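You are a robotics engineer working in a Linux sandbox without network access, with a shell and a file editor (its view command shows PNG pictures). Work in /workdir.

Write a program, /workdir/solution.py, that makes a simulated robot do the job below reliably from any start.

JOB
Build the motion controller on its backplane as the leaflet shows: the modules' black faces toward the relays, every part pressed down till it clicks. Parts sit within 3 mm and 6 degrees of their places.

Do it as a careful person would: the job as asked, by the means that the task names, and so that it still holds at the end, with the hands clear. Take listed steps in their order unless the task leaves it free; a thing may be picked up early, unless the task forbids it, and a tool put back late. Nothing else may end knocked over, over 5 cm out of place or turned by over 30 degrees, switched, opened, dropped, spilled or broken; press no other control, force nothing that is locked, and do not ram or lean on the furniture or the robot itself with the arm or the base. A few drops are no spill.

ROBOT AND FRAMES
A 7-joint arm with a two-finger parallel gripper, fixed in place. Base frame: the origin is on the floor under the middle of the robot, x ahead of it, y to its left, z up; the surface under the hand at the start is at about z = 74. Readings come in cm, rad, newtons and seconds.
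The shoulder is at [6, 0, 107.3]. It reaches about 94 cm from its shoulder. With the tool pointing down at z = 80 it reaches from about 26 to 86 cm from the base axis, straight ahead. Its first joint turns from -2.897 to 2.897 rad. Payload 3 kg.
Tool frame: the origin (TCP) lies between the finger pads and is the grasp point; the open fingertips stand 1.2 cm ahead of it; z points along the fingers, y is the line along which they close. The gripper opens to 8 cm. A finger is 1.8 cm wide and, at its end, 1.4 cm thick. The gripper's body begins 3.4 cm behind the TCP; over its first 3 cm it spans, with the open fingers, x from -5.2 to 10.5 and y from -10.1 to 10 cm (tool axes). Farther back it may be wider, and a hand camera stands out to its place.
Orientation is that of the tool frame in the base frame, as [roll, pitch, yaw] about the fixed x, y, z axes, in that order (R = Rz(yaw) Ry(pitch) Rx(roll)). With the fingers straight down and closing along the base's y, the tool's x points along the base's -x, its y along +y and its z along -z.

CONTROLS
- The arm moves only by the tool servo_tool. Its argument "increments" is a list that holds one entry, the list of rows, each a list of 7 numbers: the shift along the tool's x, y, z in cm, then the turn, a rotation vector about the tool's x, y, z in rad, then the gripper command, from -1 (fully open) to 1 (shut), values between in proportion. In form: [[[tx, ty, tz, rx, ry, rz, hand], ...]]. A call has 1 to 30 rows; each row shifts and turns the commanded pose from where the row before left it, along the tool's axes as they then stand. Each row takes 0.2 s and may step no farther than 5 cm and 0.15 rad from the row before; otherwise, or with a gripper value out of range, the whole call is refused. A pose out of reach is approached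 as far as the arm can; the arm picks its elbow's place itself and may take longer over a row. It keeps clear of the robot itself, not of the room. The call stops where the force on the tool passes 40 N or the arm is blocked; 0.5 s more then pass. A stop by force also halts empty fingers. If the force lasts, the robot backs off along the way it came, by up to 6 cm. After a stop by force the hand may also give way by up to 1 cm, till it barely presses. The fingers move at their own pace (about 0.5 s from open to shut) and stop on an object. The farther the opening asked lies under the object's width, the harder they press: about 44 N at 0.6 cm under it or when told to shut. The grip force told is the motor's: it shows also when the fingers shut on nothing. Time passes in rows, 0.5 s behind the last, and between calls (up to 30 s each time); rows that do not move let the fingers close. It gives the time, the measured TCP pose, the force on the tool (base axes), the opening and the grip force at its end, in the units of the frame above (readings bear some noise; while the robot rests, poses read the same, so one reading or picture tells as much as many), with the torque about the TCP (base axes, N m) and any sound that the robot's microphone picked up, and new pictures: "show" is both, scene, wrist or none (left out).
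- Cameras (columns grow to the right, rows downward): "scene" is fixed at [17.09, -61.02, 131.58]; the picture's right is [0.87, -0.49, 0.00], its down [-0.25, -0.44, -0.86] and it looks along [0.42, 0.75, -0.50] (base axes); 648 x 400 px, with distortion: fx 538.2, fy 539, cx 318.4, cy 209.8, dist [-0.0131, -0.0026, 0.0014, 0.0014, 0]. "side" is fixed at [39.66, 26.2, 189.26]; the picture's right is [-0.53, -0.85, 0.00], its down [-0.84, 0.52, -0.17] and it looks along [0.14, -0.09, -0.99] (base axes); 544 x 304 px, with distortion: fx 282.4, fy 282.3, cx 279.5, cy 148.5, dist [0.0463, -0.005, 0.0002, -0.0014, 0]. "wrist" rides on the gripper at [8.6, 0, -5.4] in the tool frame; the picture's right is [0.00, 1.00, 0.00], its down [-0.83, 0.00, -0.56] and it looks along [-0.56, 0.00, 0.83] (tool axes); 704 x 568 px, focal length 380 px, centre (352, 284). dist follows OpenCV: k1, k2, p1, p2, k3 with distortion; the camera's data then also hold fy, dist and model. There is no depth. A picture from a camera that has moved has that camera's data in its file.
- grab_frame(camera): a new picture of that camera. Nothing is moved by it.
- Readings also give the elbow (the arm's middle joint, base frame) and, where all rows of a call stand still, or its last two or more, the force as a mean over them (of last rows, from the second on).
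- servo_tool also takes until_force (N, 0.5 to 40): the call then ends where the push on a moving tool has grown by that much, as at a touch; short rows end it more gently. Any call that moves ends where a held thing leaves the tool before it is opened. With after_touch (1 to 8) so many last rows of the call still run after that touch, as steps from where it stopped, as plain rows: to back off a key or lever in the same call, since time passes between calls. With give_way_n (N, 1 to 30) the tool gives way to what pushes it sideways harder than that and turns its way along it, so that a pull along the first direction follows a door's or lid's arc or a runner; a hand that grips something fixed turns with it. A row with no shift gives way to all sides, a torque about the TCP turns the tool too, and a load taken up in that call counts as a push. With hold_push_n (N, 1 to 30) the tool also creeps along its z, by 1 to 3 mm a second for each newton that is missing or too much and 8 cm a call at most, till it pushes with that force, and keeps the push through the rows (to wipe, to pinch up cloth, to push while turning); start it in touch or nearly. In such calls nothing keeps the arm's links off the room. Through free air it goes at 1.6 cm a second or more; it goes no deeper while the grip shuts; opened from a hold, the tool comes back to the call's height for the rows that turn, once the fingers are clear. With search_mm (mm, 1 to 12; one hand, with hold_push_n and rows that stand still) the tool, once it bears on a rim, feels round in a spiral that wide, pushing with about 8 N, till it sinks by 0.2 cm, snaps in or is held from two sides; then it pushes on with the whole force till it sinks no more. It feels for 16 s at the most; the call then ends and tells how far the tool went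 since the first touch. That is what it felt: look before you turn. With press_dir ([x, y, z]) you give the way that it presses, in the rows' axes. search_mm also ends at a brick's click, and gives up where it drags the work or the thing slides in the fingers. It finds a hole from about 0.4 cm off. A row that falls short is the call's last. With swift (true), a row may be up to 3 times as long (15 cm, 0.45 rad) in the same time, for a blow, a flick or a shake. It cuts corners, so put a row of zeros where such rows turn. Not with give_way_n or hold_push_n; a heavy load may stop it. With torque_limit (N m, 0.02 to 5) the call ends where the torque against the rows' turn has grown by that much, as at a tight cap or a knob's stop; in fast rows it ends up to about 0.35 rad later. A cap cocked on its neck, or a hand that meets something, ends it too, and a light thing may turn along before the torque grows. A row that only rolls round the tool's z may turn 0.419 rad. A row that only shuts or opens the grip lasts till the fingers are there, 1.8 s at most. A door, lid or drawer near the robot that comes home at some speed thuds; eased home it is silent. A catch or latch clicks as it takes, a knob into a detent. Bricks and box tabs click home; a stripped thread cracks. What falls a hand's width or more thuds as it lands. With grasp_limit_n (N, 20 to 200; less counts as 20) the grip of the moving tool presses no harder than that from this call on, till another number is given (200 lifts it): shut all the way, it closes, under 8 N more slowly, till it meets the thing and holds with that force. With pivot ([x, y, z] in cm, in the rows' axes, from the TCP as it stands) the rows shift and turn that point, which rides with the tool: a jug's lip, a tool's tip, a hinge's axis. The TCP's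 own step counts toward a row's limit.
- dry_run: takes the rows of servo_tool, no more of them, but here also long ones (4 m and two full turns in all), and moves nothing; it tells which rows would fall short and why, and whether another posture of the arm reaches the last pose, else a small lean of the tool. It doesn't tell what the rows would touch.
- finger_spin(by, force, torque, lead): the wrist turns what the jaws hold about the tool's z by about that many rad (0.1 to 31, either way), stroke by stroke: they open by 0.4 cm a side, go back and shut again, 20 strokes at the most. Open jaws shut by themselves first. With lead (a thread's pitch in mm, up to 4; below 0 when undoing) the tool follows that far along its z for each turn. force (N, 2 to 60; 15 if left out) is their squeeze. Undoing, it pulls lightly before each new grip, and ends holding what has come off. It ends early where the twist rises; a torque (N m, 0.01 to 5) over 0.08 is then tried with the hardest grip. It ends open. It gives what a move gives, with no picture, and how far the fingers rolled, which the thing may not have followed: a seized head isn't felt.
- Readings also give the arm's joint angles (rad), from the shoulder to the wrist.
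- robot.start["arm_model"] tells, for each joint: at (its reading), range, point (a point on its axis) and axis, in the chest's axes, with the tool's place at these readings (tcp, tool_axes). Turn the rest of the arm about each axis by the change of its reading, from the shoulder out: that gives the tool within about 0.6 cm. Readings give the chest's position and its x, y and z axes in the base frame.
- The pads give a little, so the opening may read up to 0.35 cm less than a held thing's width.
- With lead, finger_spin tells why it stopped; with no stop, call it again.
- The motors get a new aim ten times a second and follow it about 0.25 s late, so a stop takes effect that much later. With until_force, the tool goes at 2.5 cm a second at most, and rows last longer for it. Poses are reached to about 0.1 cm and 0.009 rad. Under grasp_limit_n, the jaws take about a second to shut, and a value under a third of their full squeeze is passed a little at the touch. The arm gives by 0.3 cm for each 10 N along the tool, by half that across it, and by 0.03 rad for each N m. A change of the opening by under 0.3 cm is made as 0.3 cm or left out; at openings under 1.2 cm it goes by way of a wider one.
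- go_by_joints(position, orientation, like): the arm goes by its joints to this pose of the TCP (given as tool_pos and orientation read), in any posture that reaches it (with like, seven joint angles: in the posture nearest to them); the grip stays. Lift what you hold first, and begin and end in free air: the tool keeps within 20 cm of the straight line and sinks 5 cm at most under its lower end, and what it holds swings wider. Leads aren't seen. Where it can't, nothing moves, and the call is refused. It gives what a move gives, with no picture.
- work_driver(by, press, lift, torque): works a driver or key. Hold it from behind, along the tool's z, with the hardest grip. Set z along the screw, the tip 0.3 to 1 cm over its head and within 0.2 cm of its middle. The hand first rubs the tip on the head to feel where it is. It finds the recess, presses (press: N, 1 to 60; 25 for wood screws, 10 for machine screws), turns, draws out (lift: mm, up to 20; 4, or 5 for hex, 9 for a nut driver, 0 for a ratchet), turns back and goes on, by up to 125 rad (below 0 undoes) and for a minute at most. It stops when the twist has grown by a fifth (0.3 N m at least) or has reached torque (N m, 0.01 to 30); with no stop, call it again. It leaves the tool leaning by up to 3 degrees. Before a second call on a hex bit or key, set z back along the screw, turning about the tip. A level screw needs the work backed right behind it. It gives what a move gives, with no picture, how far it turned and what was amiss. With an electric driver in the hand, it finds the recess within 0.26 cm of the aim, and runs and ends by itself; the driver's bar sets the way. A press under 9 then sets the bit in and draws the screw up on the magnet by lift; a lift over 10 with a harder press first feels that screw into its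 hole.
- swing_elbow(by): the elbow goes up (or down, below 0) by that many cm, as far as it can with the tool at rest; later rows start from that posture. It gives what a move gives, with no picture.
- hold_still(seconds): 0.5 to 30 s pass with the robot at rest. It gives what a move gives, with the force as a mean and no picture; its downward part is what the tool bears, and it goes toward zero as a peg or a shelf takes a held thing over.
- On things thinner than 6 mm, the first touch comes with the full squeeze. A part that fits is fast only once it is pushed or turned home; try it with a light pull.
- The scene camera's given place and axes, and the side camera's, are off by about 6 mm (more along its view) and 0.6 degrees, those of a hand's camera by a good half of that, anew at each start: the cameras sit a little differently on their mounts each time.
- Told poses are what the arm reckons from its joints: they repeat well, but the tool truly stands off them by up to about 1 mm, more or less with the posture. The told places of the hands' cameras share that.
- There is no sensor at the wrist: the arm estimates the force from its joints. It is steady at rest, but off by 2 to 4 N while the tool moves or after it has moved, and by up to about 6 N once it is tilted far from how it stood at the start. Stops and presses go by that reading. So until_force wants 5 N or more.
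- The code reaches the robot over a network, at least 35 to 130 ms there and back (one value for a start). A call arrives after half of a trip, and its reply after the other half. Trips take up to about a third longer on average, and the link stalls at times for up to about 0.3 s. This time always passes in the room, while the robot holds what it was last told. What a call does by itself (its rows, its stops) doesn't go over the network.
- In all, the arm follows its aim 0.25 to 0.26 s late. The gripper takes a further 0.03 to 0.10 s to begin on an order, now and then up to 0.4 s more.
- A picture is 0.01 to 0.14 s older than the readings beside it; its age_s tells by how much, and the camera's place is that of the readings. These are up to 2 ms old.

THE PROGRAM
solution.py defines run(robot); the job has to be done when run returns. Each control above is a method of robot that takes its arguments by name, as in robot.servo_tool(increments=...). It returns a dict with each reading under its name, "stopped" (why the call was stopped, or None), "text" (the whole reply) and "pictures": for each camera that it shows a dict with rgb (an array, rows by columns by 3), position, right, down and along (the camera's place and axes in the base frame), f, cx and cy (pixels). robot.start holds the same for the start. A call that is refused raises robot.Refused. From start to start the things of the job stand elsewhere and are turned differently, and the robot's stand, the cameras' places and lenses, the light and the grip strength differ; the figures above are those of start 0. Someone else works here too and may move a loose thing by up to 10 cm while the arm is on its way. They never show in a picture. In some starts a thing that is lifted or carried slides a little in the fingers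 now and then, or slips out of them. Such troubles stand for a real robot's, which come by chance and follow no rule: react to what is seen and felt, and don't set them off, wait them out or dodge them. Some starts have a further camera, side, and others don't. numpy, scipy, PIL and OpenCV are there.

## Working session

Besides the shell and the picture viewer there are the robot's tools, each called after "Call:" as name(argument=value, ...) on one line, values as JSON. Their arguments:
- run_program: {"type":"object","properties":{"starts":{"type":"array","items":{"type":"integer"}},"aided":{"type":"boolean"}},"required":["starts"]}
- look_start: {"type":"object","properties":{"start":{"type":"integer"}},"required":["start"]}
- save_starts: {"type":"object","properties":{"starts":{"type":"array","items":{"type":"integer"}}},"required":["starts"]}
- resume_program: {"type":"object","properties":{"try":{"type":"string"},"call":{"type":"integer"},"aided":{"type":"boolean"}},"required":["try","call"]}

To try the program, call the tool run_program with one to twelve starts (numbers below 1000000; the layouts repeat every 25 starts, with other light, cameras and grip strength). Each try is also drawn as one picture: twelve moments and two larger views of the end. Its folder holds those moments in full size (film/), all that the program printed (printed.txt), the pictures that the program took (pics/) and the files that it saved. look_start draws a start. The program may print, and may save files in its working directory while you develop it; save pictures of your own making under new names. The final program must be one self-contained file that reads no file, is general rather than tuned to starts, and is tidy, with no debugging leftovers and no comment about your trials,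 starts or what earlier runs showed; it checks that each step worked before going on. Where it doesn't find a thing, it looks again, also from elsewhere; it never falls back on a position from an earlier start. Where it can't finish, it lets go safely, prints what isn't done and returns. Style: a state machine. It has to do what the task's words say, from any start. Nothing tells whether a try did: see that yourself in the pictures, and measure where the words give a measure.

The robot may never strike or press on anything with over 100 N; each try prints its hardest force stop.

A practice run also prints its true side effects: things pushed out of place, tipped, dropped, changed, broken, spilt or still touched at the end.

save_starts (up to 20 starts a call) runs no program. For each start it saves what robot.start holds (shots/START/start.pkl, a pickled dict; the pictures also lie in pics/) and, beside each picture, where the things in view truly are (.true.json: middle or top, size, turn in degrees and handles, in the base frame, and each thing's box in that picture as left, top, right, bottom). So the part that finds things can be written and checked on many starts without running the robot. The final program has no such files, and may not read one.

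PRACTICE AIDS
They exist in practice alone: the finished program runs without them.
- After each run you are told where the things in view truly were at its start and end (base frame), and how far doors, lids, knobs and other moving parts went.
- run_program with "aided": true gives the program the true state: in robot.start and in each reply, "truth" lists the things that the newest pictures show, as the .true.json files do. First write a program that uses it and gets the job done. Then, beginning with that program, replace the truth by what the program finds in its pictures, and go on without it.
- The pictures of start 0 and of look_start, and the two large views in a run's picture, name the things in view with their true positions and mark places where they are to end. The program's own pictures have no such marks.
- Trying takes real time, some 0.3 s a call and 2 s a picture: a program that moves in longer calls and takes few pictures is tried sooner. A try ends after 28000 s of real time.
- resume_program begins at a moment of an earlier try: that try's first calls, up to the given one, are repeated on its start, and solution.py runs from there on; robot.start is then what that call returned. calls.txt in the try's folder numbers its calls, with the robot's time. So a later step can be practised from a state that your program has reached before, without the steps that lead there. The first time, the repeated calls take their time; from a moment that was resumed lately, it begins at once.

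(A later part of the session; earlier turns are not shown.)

Call:
run_program(starts=[30,39,40,41,42,43], aided=true)

```text
start 30: the program ran to its end; ended at 1178 s after 516 calls; force stops 0; side effects: none; picture: runs/015_start30/film.png
truly, at the start (base frame, cm): supply module middle [66.6, 35.6, 75.9], turned -162.0 degrees; processor module middle [27.2, 11.8, 76.2], turned -37.0 degrees; input module middle [42.9, 16.2, 75.2], turned 50.0 degrees; output module middle [44.2, -30.1, 75.2], turned -110.0 degrees; safety module middle [70.8, -23.6, 75.2], turned 18.0 degrees; axis module middle [59.2, -38.0, 75.5], turned 47.0 degrees; terminal block middle [48.4, 32.8, 74.7], turned -177.0 degrees; memory block middle [68.5, -5.4, 74.7], turned -3.0 degrees; terminal block middle [50.4, 15.3, 74.7], turned 170.0 degrees; terminal block middle [58.0, -47.4, 74.7], turned 8.0 degrees; terminal block middle [75.5, -36.4, 74.7], turned 177.0 degrees; terminal block middle [46.0, -10.1, 74.8], turned 164.0 degrees; plug-in relay middle [35.8, -13.9, 75.1], turned 12.0 degrees; plug-in relay middle [66.6, 16.8, 75.1], turned -108.0 degrees; plug-in relay middle [58.2, 21.5, 75.1], turned 52.0 degrees; fuse carrier middle [42.7, -2.2, 74.7], turned 166.0 degrees
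truly, at the end (base frame, cm): supply module middle [58.7, 1.8, 78.2], turned -90.0 degrees; processor module middle [58.1, -3.3, 78.7], turned -90.0 degrees; input module middle [42.9, 16.2, 75.2], turned 50.0 degrees; output module middle [44.2, -30.1, 75.2], turned -110.0 degrees; safety module middle [70.8, -23.6, 75.2], turned 18.0 degrees; axis module middle [59.2, -38.0, 75.5], turned 47.0 degrees; terminal block middle [48.4, 32.8, 74.7], turned -177.0 degrees; memory block middle [68.5, -5.4, 74.7], turned -3.0 degrees; terminal block middle [50.4, 15.3, 74.7], turned 170.0 degrees; terminal block middle [58.0, -47.4, 74.7], turned 8.0 degrees; terminal block middle [75.5, -36.4, 74.7], turned 177.0 degrees; terminal block middle [46.0, -10.1, 74.8], turned 164.0 degrees; plug-in relay middle [35.8, -13.9, 75.1], turned 12.0 degrees; plug-in relay middle [66.6, 16.8, 75.1], turned -108.0 degrees; plug-in relay middle [58.2, 21.5, 75.1], turned 52.0 degrees; fuse carrier middle [42.7, -2.2, 74.7], turned 166.0 degrees
.........................................................................................................................................................................................................................................................................................................................................................................................................................................................................................................................................................................................................................................................................................................................................................................................................................................................................................................................................................................................................................................................................................................................................................................................................................................................................................................................................................................................................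.............................................................................................................................................................................................................................................................................................................................................................................................................................................................................................................................................................................................................................................................................................................................................................................................................................................................................................................................................................................................................................................................................................................................
RESULT built 1 not found: processor module sim 1178 real 634

start 39: the program ran to its end; ended at 2686 s after 1193 calls; force stops 1, the hardest at 40 N; side effects: none; picture: runs/015_start39/film.png
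truly, at the start (base frame, cm): supply module middle [71.9, 40.9, 75.9], turned -62.0 degrees; processor module middle [68.4, 28.0, 76.2], turned -105.0 degrees; input module middle [59.1, 23.7, 75.2], turned -109.0 degrees; output module middle [34.3, -6.5, 75.2], turned 73.0 degrees; safety module middle [67.3, -20.6, 75.2], turned 149.0 degrees; axis module middle [54.8, -22.4, 75.5], turned 67.0 degrees; terminal block middle [71.6, 8.8, 74.7], turned 146.0 degrees; memory block middle [71.2, 0.0, 74.7], turned -97.0 degrees; terminal block middle [54.0, 48.1, 74.7], turned 169.0 degrees; terminal block middle [66.0, -32.6, 74.7], turned -65.0 degrees; terminal block middle [45.2, -21.6, 74.7], turned 29.0 degrees; terminal block middle [72.1, -13.0, 74.7], turned 15.0 degrees; plug-in relay middle [39.6, 12.4, 75.1], turned 73.0 degrees; plug-in relay middle [41.4, 20.7, 75.1], turned 40.0 degrees; plug-in relay middle [39.7, 2.9, 75.1], turned -164.0 degrees; fuse carrier middle [75.5, -38.6, 74.7], turned 138.0 degrees
truly, at the end (base frame, cm): supply module middle [58.7, 11.8, 78.2], turned -90.0 degrees; processor module middle [58.7, 6.7, 78.2], turned -90.0 degrees; input module middle [58.7, 2.3, 78.2], turned -90.0 degrees; output module middle [58.7, -1.1, 78.2], turned -90.0 degrees; safety module middle [58.7, -4.5, 78.2], turned -90.0 degrees; axis module middle [58.7, -8.2, 78.2], turned -90.0 degrees; terminal block middle [58.7, 11.8, 82.0], turned -90.0 degrees; memory block middle [58.7, 6.7, 82.0], turned 90.0 degrees; terminal block middle [58.7, 2.3, 82.0], turned -90.0 degrees; terminal block middle [58.7, -1.1, 82.0], turned -90.0 degrees; terminal block middle [58.7, -4.5, 82.0], turned 90.0 degrees; terminal block middle [58.7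, -8.2, 82.0], turned -90.0 degrees; plug-in relay middle [50.7, 12.0, 77.0], turned -90.0 degrees; plug-in relay middle [50.7, 7.4, 77.0], turned -89.0 degrees; plug-in relay middle [54.0, -4.7, 76.1], turned 2.0 degrees; fuse carrier middle [75.5, -38.6, 74.7], turned 138.0 degrees
...................................................................................................................................................................................................................................................................................................................................................................................................................................................................................................................................................................................................................................................................................................................................................................................................................................................................................................................................................................................................................................................................................................................................................................................................................................................................................................................................................................................................................................................................................................................................................................................................................................................................................................................................................................................................................................................................................................................................................................................................................................................................................................................................................................................................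.....................................................................................................................................................................................................................................................................................................................................
RESULT built 14 the relay did not go in sim 2686 real 1191

start 40: the program ran to its end; ended at 2502 s after 1229 calls; force stops 0; side effects: none; picture: runs/015_start40/film.png
truly, at the start (base frame, cm): supply module middle [70.5, -29.2, 75.9], turned 92.0 degrees; processor module middle [68.6, 5.8, 76.2], turned 88.0 degrees; input module middle [38.3, 4.1, 75.2], turned 3.0 degrees; output module middle [33.6, -27.3, 75.2], turned 147.0 degrees; safety module middle [69.0, -50.9, 75.2], turned 151.0 degrees; axis module middle [57.4, -44.4, 75.5], turned -145.0 degrees; terminal block middle [67.7, -21.5, 74.7], turned -92.0 degrees; memory block middle [70.4, -13.2, 74.7], turned 57.0 degrees; terminal block middle [54.2, 17.8, 74.7], turned 98.0 degrees; terminal block middle [35.1, -36.7, 74.7], turned -60.0 degrees; terminal block middle [37.0, -44.2, 74.7], turned 169.0 degrees; terminal block middle [60.1, -52.2, 74.7], turned -148.0 degrees; plug-in relay middle [43.7, -30.8, 75.1], turned -179.0 degrees; plug-in relay middle [47.7, -2.7, 75.1], turned 152.0 degrees; plug-in relay middle [56.1, -0.5, 75.1], turned 1.0 degrees; fuse carrier middle [45.4, -46.3, 74.7], turned -1.0 degrees
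truly, at the end (base frame, cm): supply module middle [58.7, -13.2, 78.2], turned -90.0 degrees; processor module middle [58.7, -18.3, 78.2], turned -90.0 degrees; input module middle [58.7, -22.7, 78.2], turned -91.0 degrees; output module middle [58.7, -26.1, 78.2], turned -90.0 degrees; safety module middle [58.7, -29.5, 78.2], turned -90.0 degrees; axis module middle [58.7, -33.2, 78.2], turned -90.0 degrees; terminal block middle [58.7, -13.2, 82.0], turned -90.0 degrees; memory block middle [58.7, -18.3, 82.0], turned 90.0 degrees; terminal block middle [58.7, -22.7, 82.0], turned 90.0 degrees; terminal block middle [58.7, -26.1, 82.0], turned -90.0 degrees; terminal block middle [58.7, -29.5, 82.0], turned -90.0 degrees; terminal block middle [58.7, -33.2, 82.0], turned -89.0 degrees; plug-in relay middle [50.7, -17.6, 77.0], turned -90.0 degrees; plug-in relay middle [50.7, -13.0, 77.0], turned -89.0 degrees; plug-in relay middle [50.7, -22.3, 77.0], turned 90.0 degrees; fuse carrier middle [50.7, -32.8, 76.4], turned -89.0 degrees
.............................................................................................................................................................................................................................................................................................................................................................................................................................................................................................................................................................................................................................................................................................................................................................................................................................................................................................................................................................................................................................................................................................................................................................................................................................................................................................................................................................................................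..................................................................................................................................................................................................................................................................................................................................................................................................................................................................................................................................................................................................................................................................................................................................................................................................................................................................................................................................................................................................................................................................................................................................................................
RESULT built 17  sim 2502 real 1048

start 41: the program ran to its end; ended at 2225 s after 925 calls; force stops 0; side effects: none; picture: runs/015_start41/film.png
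truly, at the start (base frame, cm): supply module middle [73.4, 11.0, 75.9], turned -82.0 degrees; processor module middle [56.4, 7.0, 76.2], turned 38.0 degrees; input module middle [46.6, 19.6, 75.2], turned 102.0 degrees; output module middle [46.9, -19.9, 75.2], turned 66.0 degrees; safety module middle [56.2, -46.0, 75.2], turned -97.0 degrees; axis module middle [76.5, -35.3, 75.5], turned -59.0 degrees; terminal block middle [77.8, 1.1, 74.7], turned 16.0 degrees; memory block middle [41.8, -11.0, 74.7], turned -37.0 degrees; terminal block middle [76.1, -8.9, 74.7], turned 141.0 degrees; terminal block middle [58.8, -1.3, 74.7], turned 20.0 degrees; terminal block middle [65.2, -59.8, 74.7], turned 120.0 degrees; terminal block middle [69.9, -43.5, 74.7], turned -75.0 degrees; plug-in relay middle [53.5, -36.6, 75.1], turned 81.0 degrees; plug-in relay middle [74.4, -16.3, 75.1], turned 168.0 degrees; plug-in relay middle [60.4, 17.0, 75.1], turned 40.0 degrees; fuse carrier middle [74.5, -21.9, 74.7], turned 49.0 degrees
truly, at the end (base frame, cm): supply module middle [63.7, -8.2, 78.2], turned -91.0 degrees; processor module middle [63.7, -13.3, 78.1], turned -90.0 degrees; input module middle [63.7, -17.7, 78.2], turned -90.0 degrees; output module middle [63.7, -21.1, 78.2], turned -90.0 degrees; safety module middle [63.7, -24.5, 78.2], turned -90.0 degrees; axis module middle [63.7, -28.2, 78.2], turned -90.0 degrees; terminal block middle [63.7, -8.2, 82.0], turned -90.0 degrees; memory block middle [68.5, 1.9, 75.4], turned 100.0 degrees; terminal block middle [72.9, 8.2, 74.7], turned -80.0 degrees; terminal block middle [58.8, -1.3, 74.7], turned 20.0 degrees; terminal block middle [65.2, -59.8, 74.7], turned 120.0 degrees; terminal block middle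 [69.9, -43.5, 74.7], turned -75.0 degrees; plug-in relay middle [52.3, -37.9, 75.1], turned 80.0 degrees; plug-in relay middle [74.8, -16.5, 75.1], turned 178.0 degrees; plug-in relay middle [60.4, 17.0, 75.1], turned 40.0 degrees; fuse carrier middle [74.5, -21.9, 74.7], turned 49.0 degrees
..........................................................................................................................................................................................................................................................................................................................................................................................................................................................................................................................................................................................................................................................................................................................................................................................................................................................................................................................................................................................................................................................................................................................................................................................................................................................................................................................................................................................................................................................................................................................................................................................................................................................................................................................................................................................................................................................................................................................................................................................................................................................................................................................................................................................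........................................................................................................................................................................................................................................................................................................................................
RESULT built 7 the memory block did not go in sim 2225 real 1044

start 42: the program ran to its end; ended at 2473 s after 1224 calls; force stops 0; side effects: none; picture: runs/015_start42/film.png
truly, at the start (base frame, cm): supply module middle [71.2, 34.9, 75.9], turned -1.0 degrees; processor module middle [74.4, 19.1, 76.2], turned -110.0 degrees; input module middle [59.8, 47.4, 75.2], turned 34.0 degrees; output module middle [49.8, -11.2, 75.2], turned -20.0 degrees; safety module middle [43.6, 5.2, 75.2], turned 144.0 degrees; axis module middle [72.9, -17.5, 75.5], turned -121.0 degrees; terminal block middle [56.6, 29.8, 74.7], turned -139.0 degrees; memory block middle [43.5, 20.3, 74.7], turned 36.0 degrees; terminal block middle [50.6, 39.1, 74.7], turned 121.0 degrees; terminal block middle [77.2, -1.0, 74.7], turned -60.0 degrees; terminal block middle [75.9, -6.6, 74.7], turned -114.0 degrees; terminal block middle [63.1, -15.9, 74.7], turned 34.0 degrees; plug-in relay middle [77.7, 28.7, 75.1], turned -1.0 degrees; plug-in relay middle [69.9, 26.9, 75.1], turned 148.0 degrees; plug-in relay middle [50.3, 12.6, 75.1], turned 109.0 degrees; fuse carrier middle [56.7, -25.8, 74.7], turned -52.0 degrees
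truly, at the end (base frame, cm): supply module middle [63.7, 16.8, 78.2], turned -90.0 degrees; processor module middle [63.7, 11.7, 78.2], turned -90.0 degrees; input module middle [63.7, 7.3, 78.2], turned -90.0 degrees; output module middle [63.7, 3.9, 78.2], turned -90.0 degrees; safety module middle [63.7, 0.5, 78.2], turned -90.0 degrees; axis module middle [63.7, -3.2, 78.2], turned -90.0 degrees; terminal block middle [63.7, 16.8, 82.0], turned -90.0 degrees; memory block middle [63.7, 11.7, 82.0], turned -90.0 degrees; terminal block middle [63.7, 7.3, 82.0], turned -90.0 degrees; terminal block middle [63.7, 3.9, 82.0], turned -91.0 degrees; terminal block middle [63.7, 0.5, 82.0], turned -90.0 degrees; terminal block middle [63.7, -3.2, 82.0], turned -90.0 degrees; plug-in relay middle [55.7, 7.8, 77.0], turned -89.0 degrees; plug-in relay middle [55.7, 12.4, 77.0], turned 90.0 degrees; plug-in relay middle [55.7, 17.0, 77.0], turned -90.0 degrees; fuse carrier middle [55.7, 1.8, 76.4], turned -89.0 degrees
...................................................................................................................................................................................................................................................................................................................................................................................................................................................................................................................................................................................................................................................................................................................................................................................................................................................................................................................................................................................................................................................................................................................................................................................................................................................................................................................................................................................................................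............................................................................................................................................................................................................................................................................................................................................................................................................................................................................................................................................................................................................................................................................................................................................................................................................................................................................................................................................................................................................................................................................................................................................
RESULT built 17  sim 2473 real 1042

start 43: the program ran to its end; ended at 2209 s after 997 calls; force stops 1, the hardest at 40 N; side effects: none; picture: runs/015_start43/film.png
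truly, at the start (base frame, cm): supply module middle [63.2, 52.4, 75.9], turned 98.0 degrees; processor module middle [50.1, 17.7, 76.2], turned -133.0 degrees; input module middle [60.8, 64.4, 75.2], turned -49.0 degrees; output module middle [67.7, -9.4, 75.2], turned -156.0 degrees; safety module middle [66.3, -19.0, 75.2], turned -33.0 degrees; axis module middle [45.7, 3.2, 75.5], turned 26.0 degrees; terminal block middle [79.2, 10.4, 74.7], turned 14.0 degrees; memory block middle [79.5, 16.7, 74.7], turned 43.0 degrees; terminal block middle [77.4, 25.4, 74.7], turned -67.0 degrees; terminal block middle [68.4, -0.8, 74.7], turned 9.0 degrees; terminal block middle [90.2, -13.7, 74.7], turned 82.0 degrees; terminal block middle [78.8, -13.6, 74.7], turned 93.0 degrees; plug-in relay middle [57.6, 42.3, 75.1], turned -112.0 degrees; plug-in relay middle [80.6, 37.6, 75.1], turned 82.0 degrees; plug-in relay middle [47.5, 34.6, 75.1], turned 65.0 degrees; fuse carrier middle [49.7, -7.1, 74.7], turned 46.0 degrees
truly, at the end (base frame, cm): supply module middle [68.7, 31.8, 78.2], turned -90.0 degrees; processor module middle [68.7, 26.7, 78.2], turned -90.0 degrees; input module middle [68.7, 22.3, 78.2], turned -90.0 degrees; output module middle [68.7, 18.9, 78.2], turned -90.0 degrees; safety module middle [68.7, 15.5, 78.2], turned -90.0 degrees; axis module middle [68.7, 11.8, 78.2], turned -90.0 degrees; terminal block middle [68.7, 31.8, 82.0], turned 90.0 degrees; memory block middle [69.9, 24.2, 82.2], turned 90.0 degrees; terminal block middle [49.6, 44.0, 74.7], turned -60.0 degrees; terminal block middle [68.4, -0.8, 74.7], turned 9.0 degrees; terminal block middle [90.2, -13.7, 74.7], turned 82.0 degrees; terminal block middle [78.8, -13.6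, 74.7], turned 93.0 degrees; plug-in relay middle [57.2, 42.9, 75.1], turned -133.0 degrees; plug-in relay middle [80.6, 37.6, 75.1], turned 82.0 degrees; plug-in relay middle [41.5, 40.0, 75.1], turned 120.0 degrees; fuse carrier middle [49.7, -7.1, 74.7], turned 46.0 degrees
.........................................................................................................................................................................................................................................................................................................................................................................................................................................................................................................................................................................................................................................................................................................................................................................................................................................................................................................................................................................................................................................................................................................................................................................................................................................................................................................................................................................................................................................................................................................................................................................................................................................................................................................................................................................................................................................................................................................................................................................................................................................................................................................................................................................................................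................................................................................................................................................................................................................................................................................................................................
RESULT built 7 not found: memory block sim 2208 real 1000
```

```bash
cd /workdir && cat > st.sh <<'EOF'
#!/bin/bash
# stray events: st.sh run [maxlines]
for d in runs/$1*; do echo "== $d $(tail -1 $d/printed.txt)"; grep "INJECT\|LOCATE\|PLACES\|STRAY\|DOUBT\|PULL\|UNWIND\|SHORT\|Error\|GRASP -> RECOVER\|APPROACH -> RECOVER\|PRESS -> RECOVER\|left the tool\|passed 40\|Not " $d/printed.txt | sed "s/  */ /g; s/terminal block/term/; s/; the commanded.*//; s/stopped in row//" | cut -c1-${W:-170} | sed -n "${3:-1},${2:-30}p"; done
EOF
chmod +x st.sh; ./st.sh 015_start30 22; ./st.sh 015_start40 60; ./st.sh 015_start42 50
```

```text
== runs/015_start30 RESULT built 1 not found: processor module sim 1178 real 634
 PLACES processor module [(1.1, [-16.8, -26.0, 5.3])]
 LOCATE processor module support 0.46 share 0.40 [-19.77 -28.24 4.01] sky [-0.64 0.09 0.76] err 1.80 tilt 90/40
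 INJECT supply module h 3.5
 PLACES supply module [(5.7, [-10.8, -3.8, 4.1])]
 LOCATE supply module support 0.89 share 0.92 [-10.5 -2.86 4.23] sky [-0.01 0.96 0.27] err 0.09 tilt 75/74
 MOVE supply module STRAY [52.62 2.54 78.22] [0. 1. 0.] tilt -15 roll -0 skew 0 open 6.2 merit 1.25 -> [63.65 29.48 76.69]
 c151 {} [58.65, 1.94, 83.98] F [0.7, 4.5, -1.3] w 0.0  19: the held thing left the tool
 INJECT processor module h 5.4
 PLACES processor module [(1.7, [-4.2, 2.8, 3.5])]
 LOCATE processor module support 0.25 share 0.63 [-4.65 2.2 5.05] sky [-0.01 -1. 0.02] err 0.89 tilt 6/89
 MOVE processor module STRAY [57.68 -3.3 79.03] [-0. -1. -0.] tilt -15 roll 1 skew 0 open 8.0 merit 1.20 -> [58.35 37.19 76.69]
[1] t=509 c=239 GRASP -> RECOVER (0.0s)
 PLACES processor module [(1.8, [-4.8, 2.8, 2.9])]
 LOCATE processor module support 0.28 share 0.52 [-4.58 2.44 4.84] sky [-1. -0.06 0. ] err 0.40 tilt 8/90
 PLACES processor module [(2.9, [-4.8, 2.8, 3.5])]
 LOCATE processor module support 0.26 share 0.46 [-4.69 1.89 5.37] sky [ 0.13 -0.99 -0.05] err 1.14 tilt 8/93
 PLACES processor module [(1.8, [-4.2, 2.8, 3.5])]
 LOCATE processor module support 0.18 share 0.71 [-4.68 2.07 5.2 ] sky [-0.01 -0.99 -0.14] err 0.89 tilt 8/98
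 PLACES processor module [(2.3, [-4.2, 3.4, 2.9])]
 LOCATE processor module support 0.19 share 0.51 [-4.73 2.49 4.7 ] sky [-0.99 -0.1 -0.09] err 0.33 tilt 8/95
 PLACES processor module [(1.9, [-4.2, 3.4, 2.9])]
 LOCATE processor module support 0.27 share 0.69 [-4.72 2.11 5.22] sky [ 0. -0.99 -0.15] err 0.87 tilt 8/99
== runs/015_start40 RESULT built 17  sim 2502 real 1048
 c109 {} [62.78, 2.34, 90.68] F [4.0, -0.8, 0.2] w 0.0 thud  8: the held thing left the tool
 c145 {} [65.34, 4.86, 87.7] F [1.4, -1.8, -0.1] w 0.0  5: the held thing left the tool
 INJECT output module h 2.9
 PLACES output module [(5.1, [3.0, 4.6, 7.1])]
 LOCATE output module support 0.65 share 0.98 [3.93 5.02 5.49] sky [0. 0. 1.] err 0.14 tilt 0/0
 MOVE output module STRAY [ 60.43 -27.02 79.63] [0. 0. 1.] tilt -0 roll 0 skew 0 open 7.8 merit 1.23 -> [69.49 0.89 74.14]
 INJECT safety module h 4.8
 INJECT memory block h 5.7
 PLACES memory block [(3.9, [-3.6, 2.2, 8.9])]
 LOCATE memory block support 0.46 share 0.55 [-3.89 2.12 8.55] sky [-0.69 0.11 0.71] err 0.50 tilt 0/45
 MOVE memory block STRAY [ 57.56 -19.19 82.69] [0. 0. 1.] tilt 15 roll 7 skew 0 open 2.9 merit 0.89 -> [65.49 0.9 74.14]
[7] t=1097 c=515 GRASP -> RECOVER (0.0s)
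 c540 {'until_force': 5} [53.34, 3.36, 79.47] F [1.3, -0.9, -0.3] w 0.0  20: the held thing left the tool
 PLACES memory block [(3.9, [-3.6, 2.2, 9.5]), (0.6, [25.2, -23.0, 12.5])]
 LOCATE memory block support 0.41 share 0.70 [-3.83 2.19 8.73] sky [-0.14 -0.12 0.98] err 0.20 tilt 0/11
 MOVE memory block STRAY [ 57.62 -19.25 82.87] [0. 0. 1.] tilt 0 roll -2 skew 6 open 2.7 merit 1.14 -> [69.49 0.89 74.14]
 c601 {'until_force': 5} [58.47, 14.56, 78.03] F [1.3, -2.7, 0.2] w 0.0  4: the held thing left the tool
 INJECT white term h 4.0
 PLACES white term [(3.1, [-1.8, 2.2, 8.9])]
 LOCATE white term support 0.52 share 0.69 [-1.78 3.08 8.32] sky [ 0.99 -0.04 0.13] err 0.32 tilt 90/82
 MOVE white term STRAY [ 58.5 -21.3 82.46] [1. 0. 0.] tilt 0 roll 2 skew 0 open 4.4 merit 0.89 -> [69.25 -0.44 74.84]
 INJECT green term h 5.7
 INJECT relay h 2.1
 c910 {} [40.88, -38.21, 81.86] F [-0.7, -2.9, -0.1] w 0.0  24: the held thing left the tool
[13] t=1930 c=934 GRASP -> RECOVER (0.0s)
[13] t=1958 c=950 GRASP -> RECOVER (0.0s)
 LOCATE relay support 0.78 share 0.96 [ 12.55 -19.72 0.99] sky [-1. 0. -0.] err 0.14 tilt 90/90
 MOVE relay STRAY [ 35.67 -35.57 75.13] [-1. -0. -0.] tilt 15 roll 0 skew 0 open 3.8 merit 0.99 -> [ 33.46 -34.32 75.24]
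 LOCATE relay support 0.65 share 0.90 [ -6.98 -11.64 1.25] sky [-0. 1. -0.01] err 0.11 tilt 90/90
 MOVE relay STRAY [ 43.8 -16.06 75.4 ] [0. 1. 0.] tilt -15 roll 0 skew 0 open 3.2 merit 0.80 -> [ 39.39 -30.98 75.54]
 c1028 {} [39.53, -34.36, 81.16] F [-0.3, -3.9, -2.8] w 0.0  4: the held thing left the tool
 c1087 {} [39.32, -53.07, 82.95] F [1.4, -2.1, -0.2] w 0.0  5: the held thing left the tool
 c1099 {} [34.95, -53.82, 81.15] F [0.6, -1.4, 0.2] w 0.0  17: the held thing left the tool
 c1112 {} [46.88, -49.89, 81.37] F [0.7, -3.1, 0.1] w 0.0  29: the held thing left the tool
 INJECT fuse carrier h 3.3
== runs/015_start42 RESULT built 17  sim 2473 real 1042
 INJECT input module h 4.7
 c197 {} [48.66, -28.07, 82.22] F [1.4, -0.7, 0.1] w 0.0  22: the held thing left the tool
 c212 {} [49.28, -27.18, 78.2] F [0.7, 0.0, 0.9] w 0.0  5: the held thing left the tool
 INJECT output module h 3.6
 PLACES output module [(5.1, [4.2, 4.0, 7.1])]
 LOCATE output module support 0.69 share 0.92 [3.51 2.43 5.55] sky [-0. 0. 1.] err 0.12 tilt 0/0
 MOVE output module STRAY [62.83 3.52 79.51] [0. 0. 1.] tilt 0 roll -0 skew 0 open 7.8 merit 1.15 -> [ 66.4 -26.97 73.95]
 INJECT safety module h 2.4
 c411 {} [58.53, 31.91, 80.9] F [0.4, -1.3, 1.8] w 0.0  23: the held thing left the tool
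 INJECT memory block h 3.8
 PLACES memory block [(3.6, [0.0, 1.6, 8.9]), (0.7, [0.6, -0.2, 4.1]), (0.5, [20.4, 25.6, 12.5])]
 LOCATE memory block support 0.51 share 0.87 [0.02 1.48 8.23] sky [-1. -0.01 0.02] err 0.12 tilt 90/89
 MOVE memory block STRAY [61.88 7.01 82.18] [-1. -0. -0.] tilt 0 roll 1 skew 0 open 2.9 merit 0.90 -> [63.09 27.83 74.66]
 INJECT white term h 2.8
 PLACES white term [(4.3, [-7.8, -8.6, 2.9]), (1.6, [-3.6, 4.0, 8.3]), (1.5, [-4.8, 1.6, 8.3])]
 LOCATE white term support 0.61 share 0.61 [-7.01 -8.17 2.25] sky [ 0.46 -0.88 -0.13] err 0.40 tilt 95/97
 MOVE white term STRAY [52.24 14.04 76.2 ] [-0. -1. -0.] tilt 15 roll -7 skew 0 open 3.7 merit 0.69 -> [44.86 21.76 75.65]
 INJECT red term h 4.0
 PLACES red term [(4.2, [5.4, 2.2, 8.3])]
 LOCATE red term support 0.74 share 0.88 [4.64 2.82 8.19] sky [-1. 0.01 0.02] err 0.10 tilt 90/89
 MOVE red term STRAY [63.22 2.39 82.15] [-1. -0. -0.] tilt 0 roll 0 skew 0 open 4.4 merit 0.90 -> [ 66.17 -21.64 74.65]
 INJECT relay h 2.3
 PLACES relay [(5.3, [-5.4, -2.0, 3.5])]
 LOCATE relay support 0.55 share 0.90 [-5.45 -1.98 2.6 ] sky [ 0. -0.83 0.56] err 0.09 tilt 56/56
 MOVE relay STRAY [58.43 12.48 76.56] [-0. -1. -0.] tilt -0 roll 0 skew 0 open 3.2 merit 0.95 -> [48.62 28. 75.35]
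 c917 {} [69.74, 30.57, 77.83] F [3.2, 0.7, 1.3] w 0.0  11: the held thing left the tool
 c940 {} [61.93, 32.13, 79.65] F [0.9, -0.7, 0.9] w 0.0  4: the held thing left the tool
[14] t=1987 c=955 GRASP -> RECOVER (0.0s)
[14] t=2010 c=968 GRASP -> RECOVER (0.0s)
 LOCATE relay support 0.78 share 0.92 [-24.83 2.9 1.06] sky [-1. 0.01 -0.01] err 0.14 tilt 90/91
 MOVE relay STRAY [63.3 31.86 75.01] [-1. -0. -0.] tilt -0 roll 1 skew 0 open 3.8 merit 1.14 -> [63.42 29.25 75.05]
[14] t=2057 c=998 GRASP -> RECOVER (0.0s)
[14] t=2080 c=1014 GRASP -> RECOVER (0.0s)
 LOCATE relay support 0.78 share 0.92 [-24.05 2.55 1.05] sky [-1. 0.01 -0. ] err 0.11 tilt 90/90
 MOVE relay STRAY [62.95 31.08 75.01] [-1. -0. -0.] tilt 0 roll 0 skew 0 open 3.8 merit 1.14 -> [63.42 29.25 75.05]
[14] t=2129 c=1045 GRASP -> RECOVER (0.0s)
[14] t=2148 c=1059 GRASP -> RECOVER (0.0s)
 LOCATE relay support 0.76 share 0.94 [-24.06 2.54 1.04] sky [ 1. -0.01 -0. ] err 0.12 tilt 90/90
 MOVE relay STRAY [62.94 31.09 74.99] [1. 0. 0.] tilt -0 roll -1 skew 0 open 3.8 merit 1.12 -> [63.42 29.25 75.05]
 INJECT fuse carrier h 5.6
```

```bash
cd /workdir && grep -n "c9[3-9][0-9] \|c=9[3-9][0-9]\|MOVE relay" runs/015_start42/printed.txt | sed "s/  */ /g" | cut -c1-190 | sed -n 8,40p; ./st.sh 015_start39 70 | tail -32
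```

```text
687: MOVE relay turn [50.4 29.03 75.35] [-0. -1. -0.] tilt 51 roll 0 skew 0 open 4.6 merit 1.11 -> [54.4 33.03 73.95]
695: MOVE relay SEAT [54.4 33.03 76. ] [0. 0. 1.] tilt 0 roll 0 skew 0 open 4.6 merit 1.45 -> [55.6 12.43 74.85]
709: MOVE relay shift [77.61 28.65 75.05] [1. 0. 0.] tilt 0 roll 0 skew 0 open 5.2 merit 1.00 -> [63.42 29.25 75.05]
722: MOVE relay shift [71.27 29.43 75.05] [1. 0. 0.] tilt -0 roll -0 skew 0 open 5.2 merit 1.00 -> [63.42 29.25 75.05]
727: c930 {'until_force': 5} [62.24, 31.51, 75.36] F [1.2, 0.8, 5.0] w 2.76 
728:[14] t=1953 c=931 SET_DOWN -> CHOOSE (0.0s)
729:[14] t=1953 c=931 CHOOSE -> APPROACH (0.2s)
730: MOVE relay turn [62.4 31.03 75.05] [1. 0. 0.] tilt 51 roll -0 skew 0 open 5.2 merit 1.03 -> [58.4 37.03 73.95]
732:[14] t=1957 c=934 APPROACH -> GRASP (0.1s)
733: c936 {'until_force': 9} [61.96, 32.15, 75.55] F [3.1, -1.3, 0.3] w 5.14 
734:[14] t=1964 c=939 GRASP -> SET_DOWN (0.0s)
735: c940 {} [61.93, 32.13, 79.65] F [0.9, -0.7, 0.9] w 0.0 stopped in row 4: the held thing left the tool; the commanded pose is now the measured one
737:[14] t=1965 c=940 SET_DOWN -> RECOVER (0.0s)
738:[14] t=1968 c=942 RECOVER -> CHOOSE (0.0s)
739:[14] t=1968 c=942 CHOOSE -> SEARCH_NEAR (0.0s)
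741:[14] t=1973 c=945 SEARCH_NEAR -> CHOOSE (0.2s)
742:[14] t=1973 c=945 CHOOSE -> APPROACH (0.1s)
743: MOVE relay turn [62.81 31.77 75.05] [1. 0. 0.] tilt 51 roll -0 skew 0 open 5.2 merit 1.03 -> [60.4 35.03 73.95]
745:[14] t=1978 c=947 APPROACH -> CHOOSE (0.1s)
746:[14] t=1978 c=947 CHOOSE -> APPROACH (0.2s)
747: MOVE relay turn [63. 31.93 75.35] [0. 1. 0.] tilt 51 roll 0 skew 0 open 4.6 merit 1.11 -> [60.4 35.03 73.95]
749:[14] t=1980 c=949 APPROACH -> GRASP (0.1s)
750: c951 {'until_force': 9} [62.36, 32.98, 75.72] F [1.4, -1.7, 2.4] w 4.58 
751:[14] t=1987 c=955 GRASP -> RECOVER (0.0s)
753:[14] t=1995 c=959 RECOVER -> CHOOSE (0.2s)
754:[14] t=1995 c=959 CHOOSE -> APPROACH (0.2s)
755: MOVE relay turn [63.04 31.88 75.05] [1. 0. 0.] tilt 51 roll 0 skew 0 open 5.2 merit 1.03 -> [60.4 35.03 73.95]
757:[14] t=2002 c=961 APPROACH -> CHOOSE (0.1s)
758:[14] t=2002 c=961 CHOOSE -> APPROACH (0.2s)
759: MOVE relay turn [63.26 32.04 75.35] [0. 1. 0.] tilt 51 roll 0 skew 0 open 4.6 merit 1.11 -> [60.4 35.03 73.95]
761:[14] t=2004 c=963 APPROACH -> GRASP (0.1s)
762: c965 {'until_force': 9} [62.71, 33.12, 75.66] F [1.9, -1.2, 4.0] w 4.58 
763:[14] t=2010 c=968 GRASP -> RECOVER (0.0s)
 MOVE relay STRAY [53.69 -4.2 75.81] [0. 0. 1.] tilt 15 roll -2 skew 6 open 4.2 merit 0.58 -> [ 52.47 -18.25 75.11]
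[14] t=2172 c=1005 GRASP -> RECOVER (0.0s)
 PLACES relay [(4.3, [6.6, -2.0, 2.3])]
 LOCATE relay support 0.56 share 0.65 [ 6.5 -1.77 1.87] sky [-0.63 0.08 0.77] err 0.59 tilt 90/39
 MOVE relay STRAY [53.73 -4.53 75.88] [0. 0. 1.] tilt 15 roll 1 skew 6 open 4.2 merit 0.92 -> [ 52.47 -18.25 75.11]
[14] t=2236 c=1030 GRASP -> RECOVER (0.0s)
 PLACES relay [(4.3, [6.6, -2.0, 2.3])]
 LOCATE relay support 0.54 share 0.63 [ 6.31 -1.76 1.78] sky [-0.62 0.16 0.77] err 0.77 tilt 90/40
 MOVE relay STRAY [53.74 -4.34 75.79] [0. 0. 1.] tilt 30 roll -9 skew 0 open 3.8 merit 0.97 -> [ 53.92 -18.71 75.11]
[14] t=2289 c=1051 APPROACH -> RECOVER (0.2s)
 PLACES relay [(4.4, [6.6, -2.0, 1.7])]
 LOCATE relay support 0.61 share 0.83 [ 6.97 -1.47 2. ] sky [ 0.68 0.74 -0.01] err 0.09 tilt 90/90
 LOCATE relay support 0.46 share 0.58 [ 6.35 -1.8 1.77] sky [-0.55 0.07 0.83] err 0.76 tilt 90/34
 MOVE relay STRAY [53.7 -4.38 75.78] [0. 0. 1.] tilt -30 roll 4 skew 15 open 4.8 merit 0.43 -> [ 51.92 -18.71 75.11]
[14] t=2385 c=1082 GRASP -> RECOVER (0.0s)
 PLACES relay [(4.4, [6.6, -2.0, 1.7])]
 LOCATE relay support 0.55 share 0.62 [ 6.31 -1.8 1.85] sky [-0.61 0.18 0.77] err 0.76 tilt 90/39
 MOVE relay STRAY [53.7 -4.34 75.86] [0. 0. 1.] tilt 29 roll -10 skew 0 open 3.8 merit 0.94 -> [ 53.92 -18.71 75.11]
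[14] t=2457 c=1108 GRASP -> RECOVER (0.0s)
 PLACES relay [(4.4, [6.6, -2.0, 2.3])]
 LOCATE relay support 0.51 share 0.62 [ 6.44 -1.83 1.77] sky [-0.63 0.07 0.77] err 0.63 tilt 90/39
 MOVE relay STRAY [53.67 -4.47 75.78] [0. 0. 1.] tilt -15 roll -2 skew 6 open 4.2 merit 0.39 -> [ 51.92 -18.71 75.11]
[14] t=2531 c=1137 GRASP -> RECOVER (0.0s)
 PLACES relay [(4.5, [6.0, -2.0, 2.3])]
 LOCATE relay support 0.62 share 0.86 [ 6.73 -1.45 2. ] sky [ 0.66 0.75 -0.01] err 0.12 tilt 90/91
 LOCATE relay support 0.44 share 0.61 [ 6.1 -1.79 1.79] sky [-0.62 -0.06 0.78] err 0.70 tilt 90/39
 MOVE relay STRAY [53.71 -4.13 75.8 ] [0. 0. 1.] tilt -31 roll 2 skew 16 open 4.6 merit 0.28 -> [ 51.92 -18.71 75.11]
[14] t=2604 c=1165 APPROACH -> RECOVER (0.2s)
 PLACES relay [(4.5, [6.0, -2.0, 2.3])]
 LOCATE relay support 0.57 share 0.63 [ 6.28 -1.8 1.81] sky [-0.62 0.04 0.78] err 0.57 tilt 90/38
 LOCATE relay support 0.43 share 0.68 [ 6.09 -1.76 1.78] sky [-0.63 -0.02 0.78] err 0.71 tilt 90/39
Not done, since the relay did not go in. Still to be put in: relay, fuse carrier, fuse carrier
```

```bash
cd /workdir && ./st.sh 015_start41 44 | cut -c1-150;  ./st.sh 015_start43 44 | cut -c1-150
```

```text
== runs/015_start41 RESULT built 7 the memory block did not go in sim 2225 real 1044
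 INJECT supply module h 3.1
 PLACES supply module [(6.0, [-5.4, 3.4, 4.7])]
 LOCATE supply module support 1.00 share 0.82 [-5.64 3.44 4.08] sky [-1. 0. -0.01] err 0.10 tilt 90/90
 MOVE supply module STRAY [ 63.94 -12.37 78.11] [-1. -0. -0.] tilt -0 roll 0 skew 0 open 8.0 merit 1.30 -> [67.9 9.29 75.93]
 INJECT processor module h 5.6
 PLACES processor module [(4.0, [3.6, 2.2, 6.5])]
 LOCATE processor module support 0.56 share 0.68 [3.68 3.3 5.47] sky [ 0. 0.06 -1. ] err 0.10 tilt 180/176
 MOVE processor module STRAY [ 63.8 -21.69 79.5 ] [-0. -0. -1.] tilt -0 roll 0 skew 0 open 6.8 merit 1.23 -> [ 44.52 -44.02 80.73]
 c203 {} [44.42, -44.04, 86.88] F [-0.3, -0.3, -2.0] w 0.0  4: the held thing left the tool
 PULL True
 INJECT input module h 4.1
 PLACES input module [(5.8, [6.0, 1.0, 3.5]), (5.2, [4.8, -3.8, 3.5]), (0.6, [-4.8, 7.0, 0.5])]
 LOCATE input module support 0.87 share 0.81 [ 5.24 -1.16 3.34] sky [1. 0. 0.05] err 0.10 tilt 88/87
 MOVE input module STRAY [ 59.35 -23.25 77.37] [1. 0. 0.] tilt -0 roll -0 skew 0 open 6.4 merit 1.20 -> [ 39.37 -38.88 75.23]
 INJECT output module h 2.5
 PLACES output module [(6.0, [1.2, -3.8, 3.5])]
 LOCATE output module support 1.15 share 0.48 [ 2.1 -2.93 4.03] sky [ 0.72 0.68 -0.1 ] err 0.27 tilt 92/96
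 PLACES output module [(9.8, [1.8, -0.8, 4.7])]
 LOCATE output module support 0.98 share 0.86 [ 2.06 -2.99 3.7 ] sky [ 0.66 0.75 -0.02] err 0.07 tilt 92/91
 MOVE output module STRAY [ 57.52 -20.07 77.73] [0. 1. 0.] tilt 30 roll 1 skew 0 open 8.0 merit 1.14 -> [ 37.94 -30.18 75.23]
 c404 {} [45.88, -27.09, 79.83] F [0.0, -0.5, -1.3] w 0.0  29: the held thing left the tool
 INJECT safety module h 4.7
 PLACES safety module [(6.0, [11.4, 6.4, 4.1])]
 LOCATE safety module support 1.12 share 0.81 [11.16 6.12 3.36] sky [-1. 0.01 -0. ] err 0.07 tilt 90/90
 MOVE safety module STRAY [ 66.62 -29.17 77.39] [-1. -0. -0.] tilt 0 roll 1 skew 0 open 6.4 merit 1.22 -> [ 52.19 -43.12 75.23]
 INJECT axis module h 6.1
 INJECT memory block h 2.0
 PLACES memory block [(4.2, [-3.6, 10.0, 0.5]), (0.7, [-1.8, 5.8, 4.7]), (0.5, [-1.8, 0.4, 5.3])]
 LOCATE memory block support 0.31 share 0.45 [-3.56 9.6 0.67] sky [0.1 0.27 0.96] err 0.67 tilt 92/17
 PULL False
[7] t=1688 c=750 PRESS -> RECOVER (0.0s)
 PULL False
[7] t=1750 c=769 PRESS -> RECOVER (0.0s)
 PULL False
[7] t=1812 c=789 PRESS -> RECOVER (0.0s)
 c802 {} [68.49, 1.49, 89.06] F [0.8, -0.9, -0.9] w 0.0 thud  8: the held thing left the tool
 PULL False
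[7] t=1899 c=823 PRESS -> RECOVER (0.0s)
 PULL False
[7] t=1965 c=842 PRESS -> RECOVER (0.0s)
 PULL False
[7] t=2027 c=861 PRESS -> RECOVER (0.0s)
 PULL False
[7] t=2089 c=880 PRESS -> RECOVER (0.0s)
== runs/015_start43 RESULT built 7 not found: memory block sim 2208 real 1000
 INJECT supply module h 4.3
 PLACES supply module [(5.3, [-9.0, 4.0, 4.1])]
 LOCATE supply module support 0.84 share 0.60 [-8.62 2.92 5.58] sky [ 0.11 -0.01 0.99] err 0.17 tilt 6/7
 MOVE supply module STRAY [68.47 30.66 79.65] [0. 0. 1.] tilt -0 roll 7 skew 0 open 6.2 merit 1.23 -> [43.54 52.04 74.06]
 INJECT processor module h 3.9
 PLACES processor module [(2.2, [-4.8, 4.6, 7.1])]
 LOCATE processor module support 0.27 share 0.49 [-5.16 3.37 5.78] sky [-0.02 -0.96 -0.29] err 0.72 tilt 14/107
 PLACES processor module [(2.8, [-4.8, 3.4, 3.5])]
 LOCATE processor module support 0.38 share 0.64 [-4.92 3.24 5.87] sky [-0.15 -0.96 -0.24] err 0.82 tilt 14/104
 PLACES relay [(2.7, [-12.6, -17.0, 1.7])]
 LOCATE relay support 0.59 share 0.88 [-12.69 -18.01 1.06] sky [-1. 0. 0.02] err 0.14 tilt 90/89
 MOVE processor module STRAY [68.78 26.96 79.93] [-0. -1. -0.] tilt 0 roll -14 skew 0 open 8.0 merit 1.30 -> [46.4 27.19 76.76]
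[1] t=436 c=196 GRASP -> RECOVER (0.0s)
 PLACES processor module [(2.4, [-4.8, 3.4, 4.1])]
 LOCATE processor module support 0.35 share 0.98 [-5.07 3.38 5.36] sky [0.15 0.21 0.97] err 0.11 tilt 15/15
 MOVE processor module STRAY [68.93 27.11 79.43] [0. 0. 1.] tilt 44 roll 12 skew 0 open 7.8 merit 1.10 -> [40.98 26.19 76.26]
 MOVE relay STRAY [47.54 34.73 75.12] [-1. -0. -0.] tilt -0 roll 0 skew 0 open 3.8 merit 1.16 -> [42.57 38.26 75.16]
 INJECT input module h 3.4
 PLACES input module [(1.3, [1.8, 20.8, 6.5]), (1.3, [-2.4, 16.0, 10.7]), (1.2, [-10.8, 17.2, 11.3])]
 LOCATE input module support 0.17 share 0.36 [ 2.88 19.62 6.01] sky [ 0.47 -0.12 0.88] err 33.83 tilt 90/29
 LOCATE input module support 0.01 share 0.27 [-1.59 18.78 8.01] sky [-0.08 -0.89 0.45] err 32.58 tilt 87/63
 INJECT safety module h 2.8
 INJECT blue term h 2.4
 INJECT memory block h 2.7
 PLACES memory block [(4.6, [-3.0, 4.6, 8.3]), (1.0, [-11.4, -22.4, 12.5]), (0.9, [-12.6, -24.8, 10.7])]
 LOCATE memory block support 0.48 share 0.48 [-2.31 4.43 8.22] sky [-0.57 0.46 0.68] err 0.19 tilt 90/47
 PLACES memory block [(5.6, [-3.0, 4.6, 8.3]), (1.0, [-11.4, -22.4, 12.5]), (0.9, [-12.6, -24.8, 10.7])]
 LOCATE memory block support 0.47 share 0.45 [-2.56 4.39 8.32] sky [ 0.61 -0.55 0.56] err 0.44 tilt 90/56
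 LOCATE memory block support -0.25 share 0.05 [-11.68 -23.19 12.07] sky [ 0.69 -0.56 -0.47] err 29.41 tilt 90/118
 PLACES memory block [(4.5, [-3.0, 4.6, 8.3]), (1.0, [-7.8, 23.2, 12.5]), (1.0, [-3.6, 14.8, 12.5])]
 LOCATE memory block support 0.44 share 0.35 [-3.19 4.65 8.64] sky [ 0.63 -0.43 0.65] err 1.18 tilt 90/50
 PLACES memory block [(5.0, [-3.0, 4.6, 8.3]), (1.4, [-2.4, 4.6, 12.5]), (1.0, [-7.8, 22.6, 12.5])]
 LOCATE memory block support 0.43 share 0.39 [-2.43 5.02 8.69] sky [-0.41 0.68 0.61] err 0.91 tilt 90/53
 LOCATE memory block support -0.18 share 0.37 [-1.85 4.6 10.4 ] sky [0.61 0.46 0.64] err 2.30 tilt 90/50
 PLACES memory block [(3.5, [-3.0, 4.6, 8.3]), (0.5, [1.2, 4.0, 4.1])]
 LOCATE memory block support 0.39 share 0.40 [-2.63 5.09 8.21] sky [0.4 0.57 0.72] err 0.88 tilt 90/44
 PLACES memory block [(4.6, [-3.0, 4.6, 8.3]), (0.9, [35.4, 29.8, 12.5])]
 LOCATE memory block support 0.47 share 0.46 [-2.31 4.42 8.21] sky [-0.62 0.5 0.61] err 0.18 tilt 90/52
 LOCATE memory block support -0.52 share 0.09 [35.36 29.96 12.67] sky [ 0.44 -0.5 -0.74] err 45.65 tilt 90/138
 PLACES memory block [(3.5, [-3.0, 4.6, 8.3])]
 LOCATE memory block support 0.43 share 0.40 [-2.82 4.19 8.76] sky [-0.65 -0.69 0.32] err 0.92 tilt 90/71
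 PLACES memory block [(4.1, [-3.0, 4.6, 8.3]), (0.8, [-20.4, 26.8, 12.5]), (0.8, [-36.0, 26.8, 12.5])]
 LOCATE memory block support 0.43 share 0.39 [-3.18 4.68 8.67] sky [-0.67 0.39 0.63] err 1.20 tilt 90/51
 LOCATE memory block support -0.29 share 0.40 [-20.38 27.52 12.18] sky [-0.48 0.06 0.88] err 29.75 tilt 90/29
```

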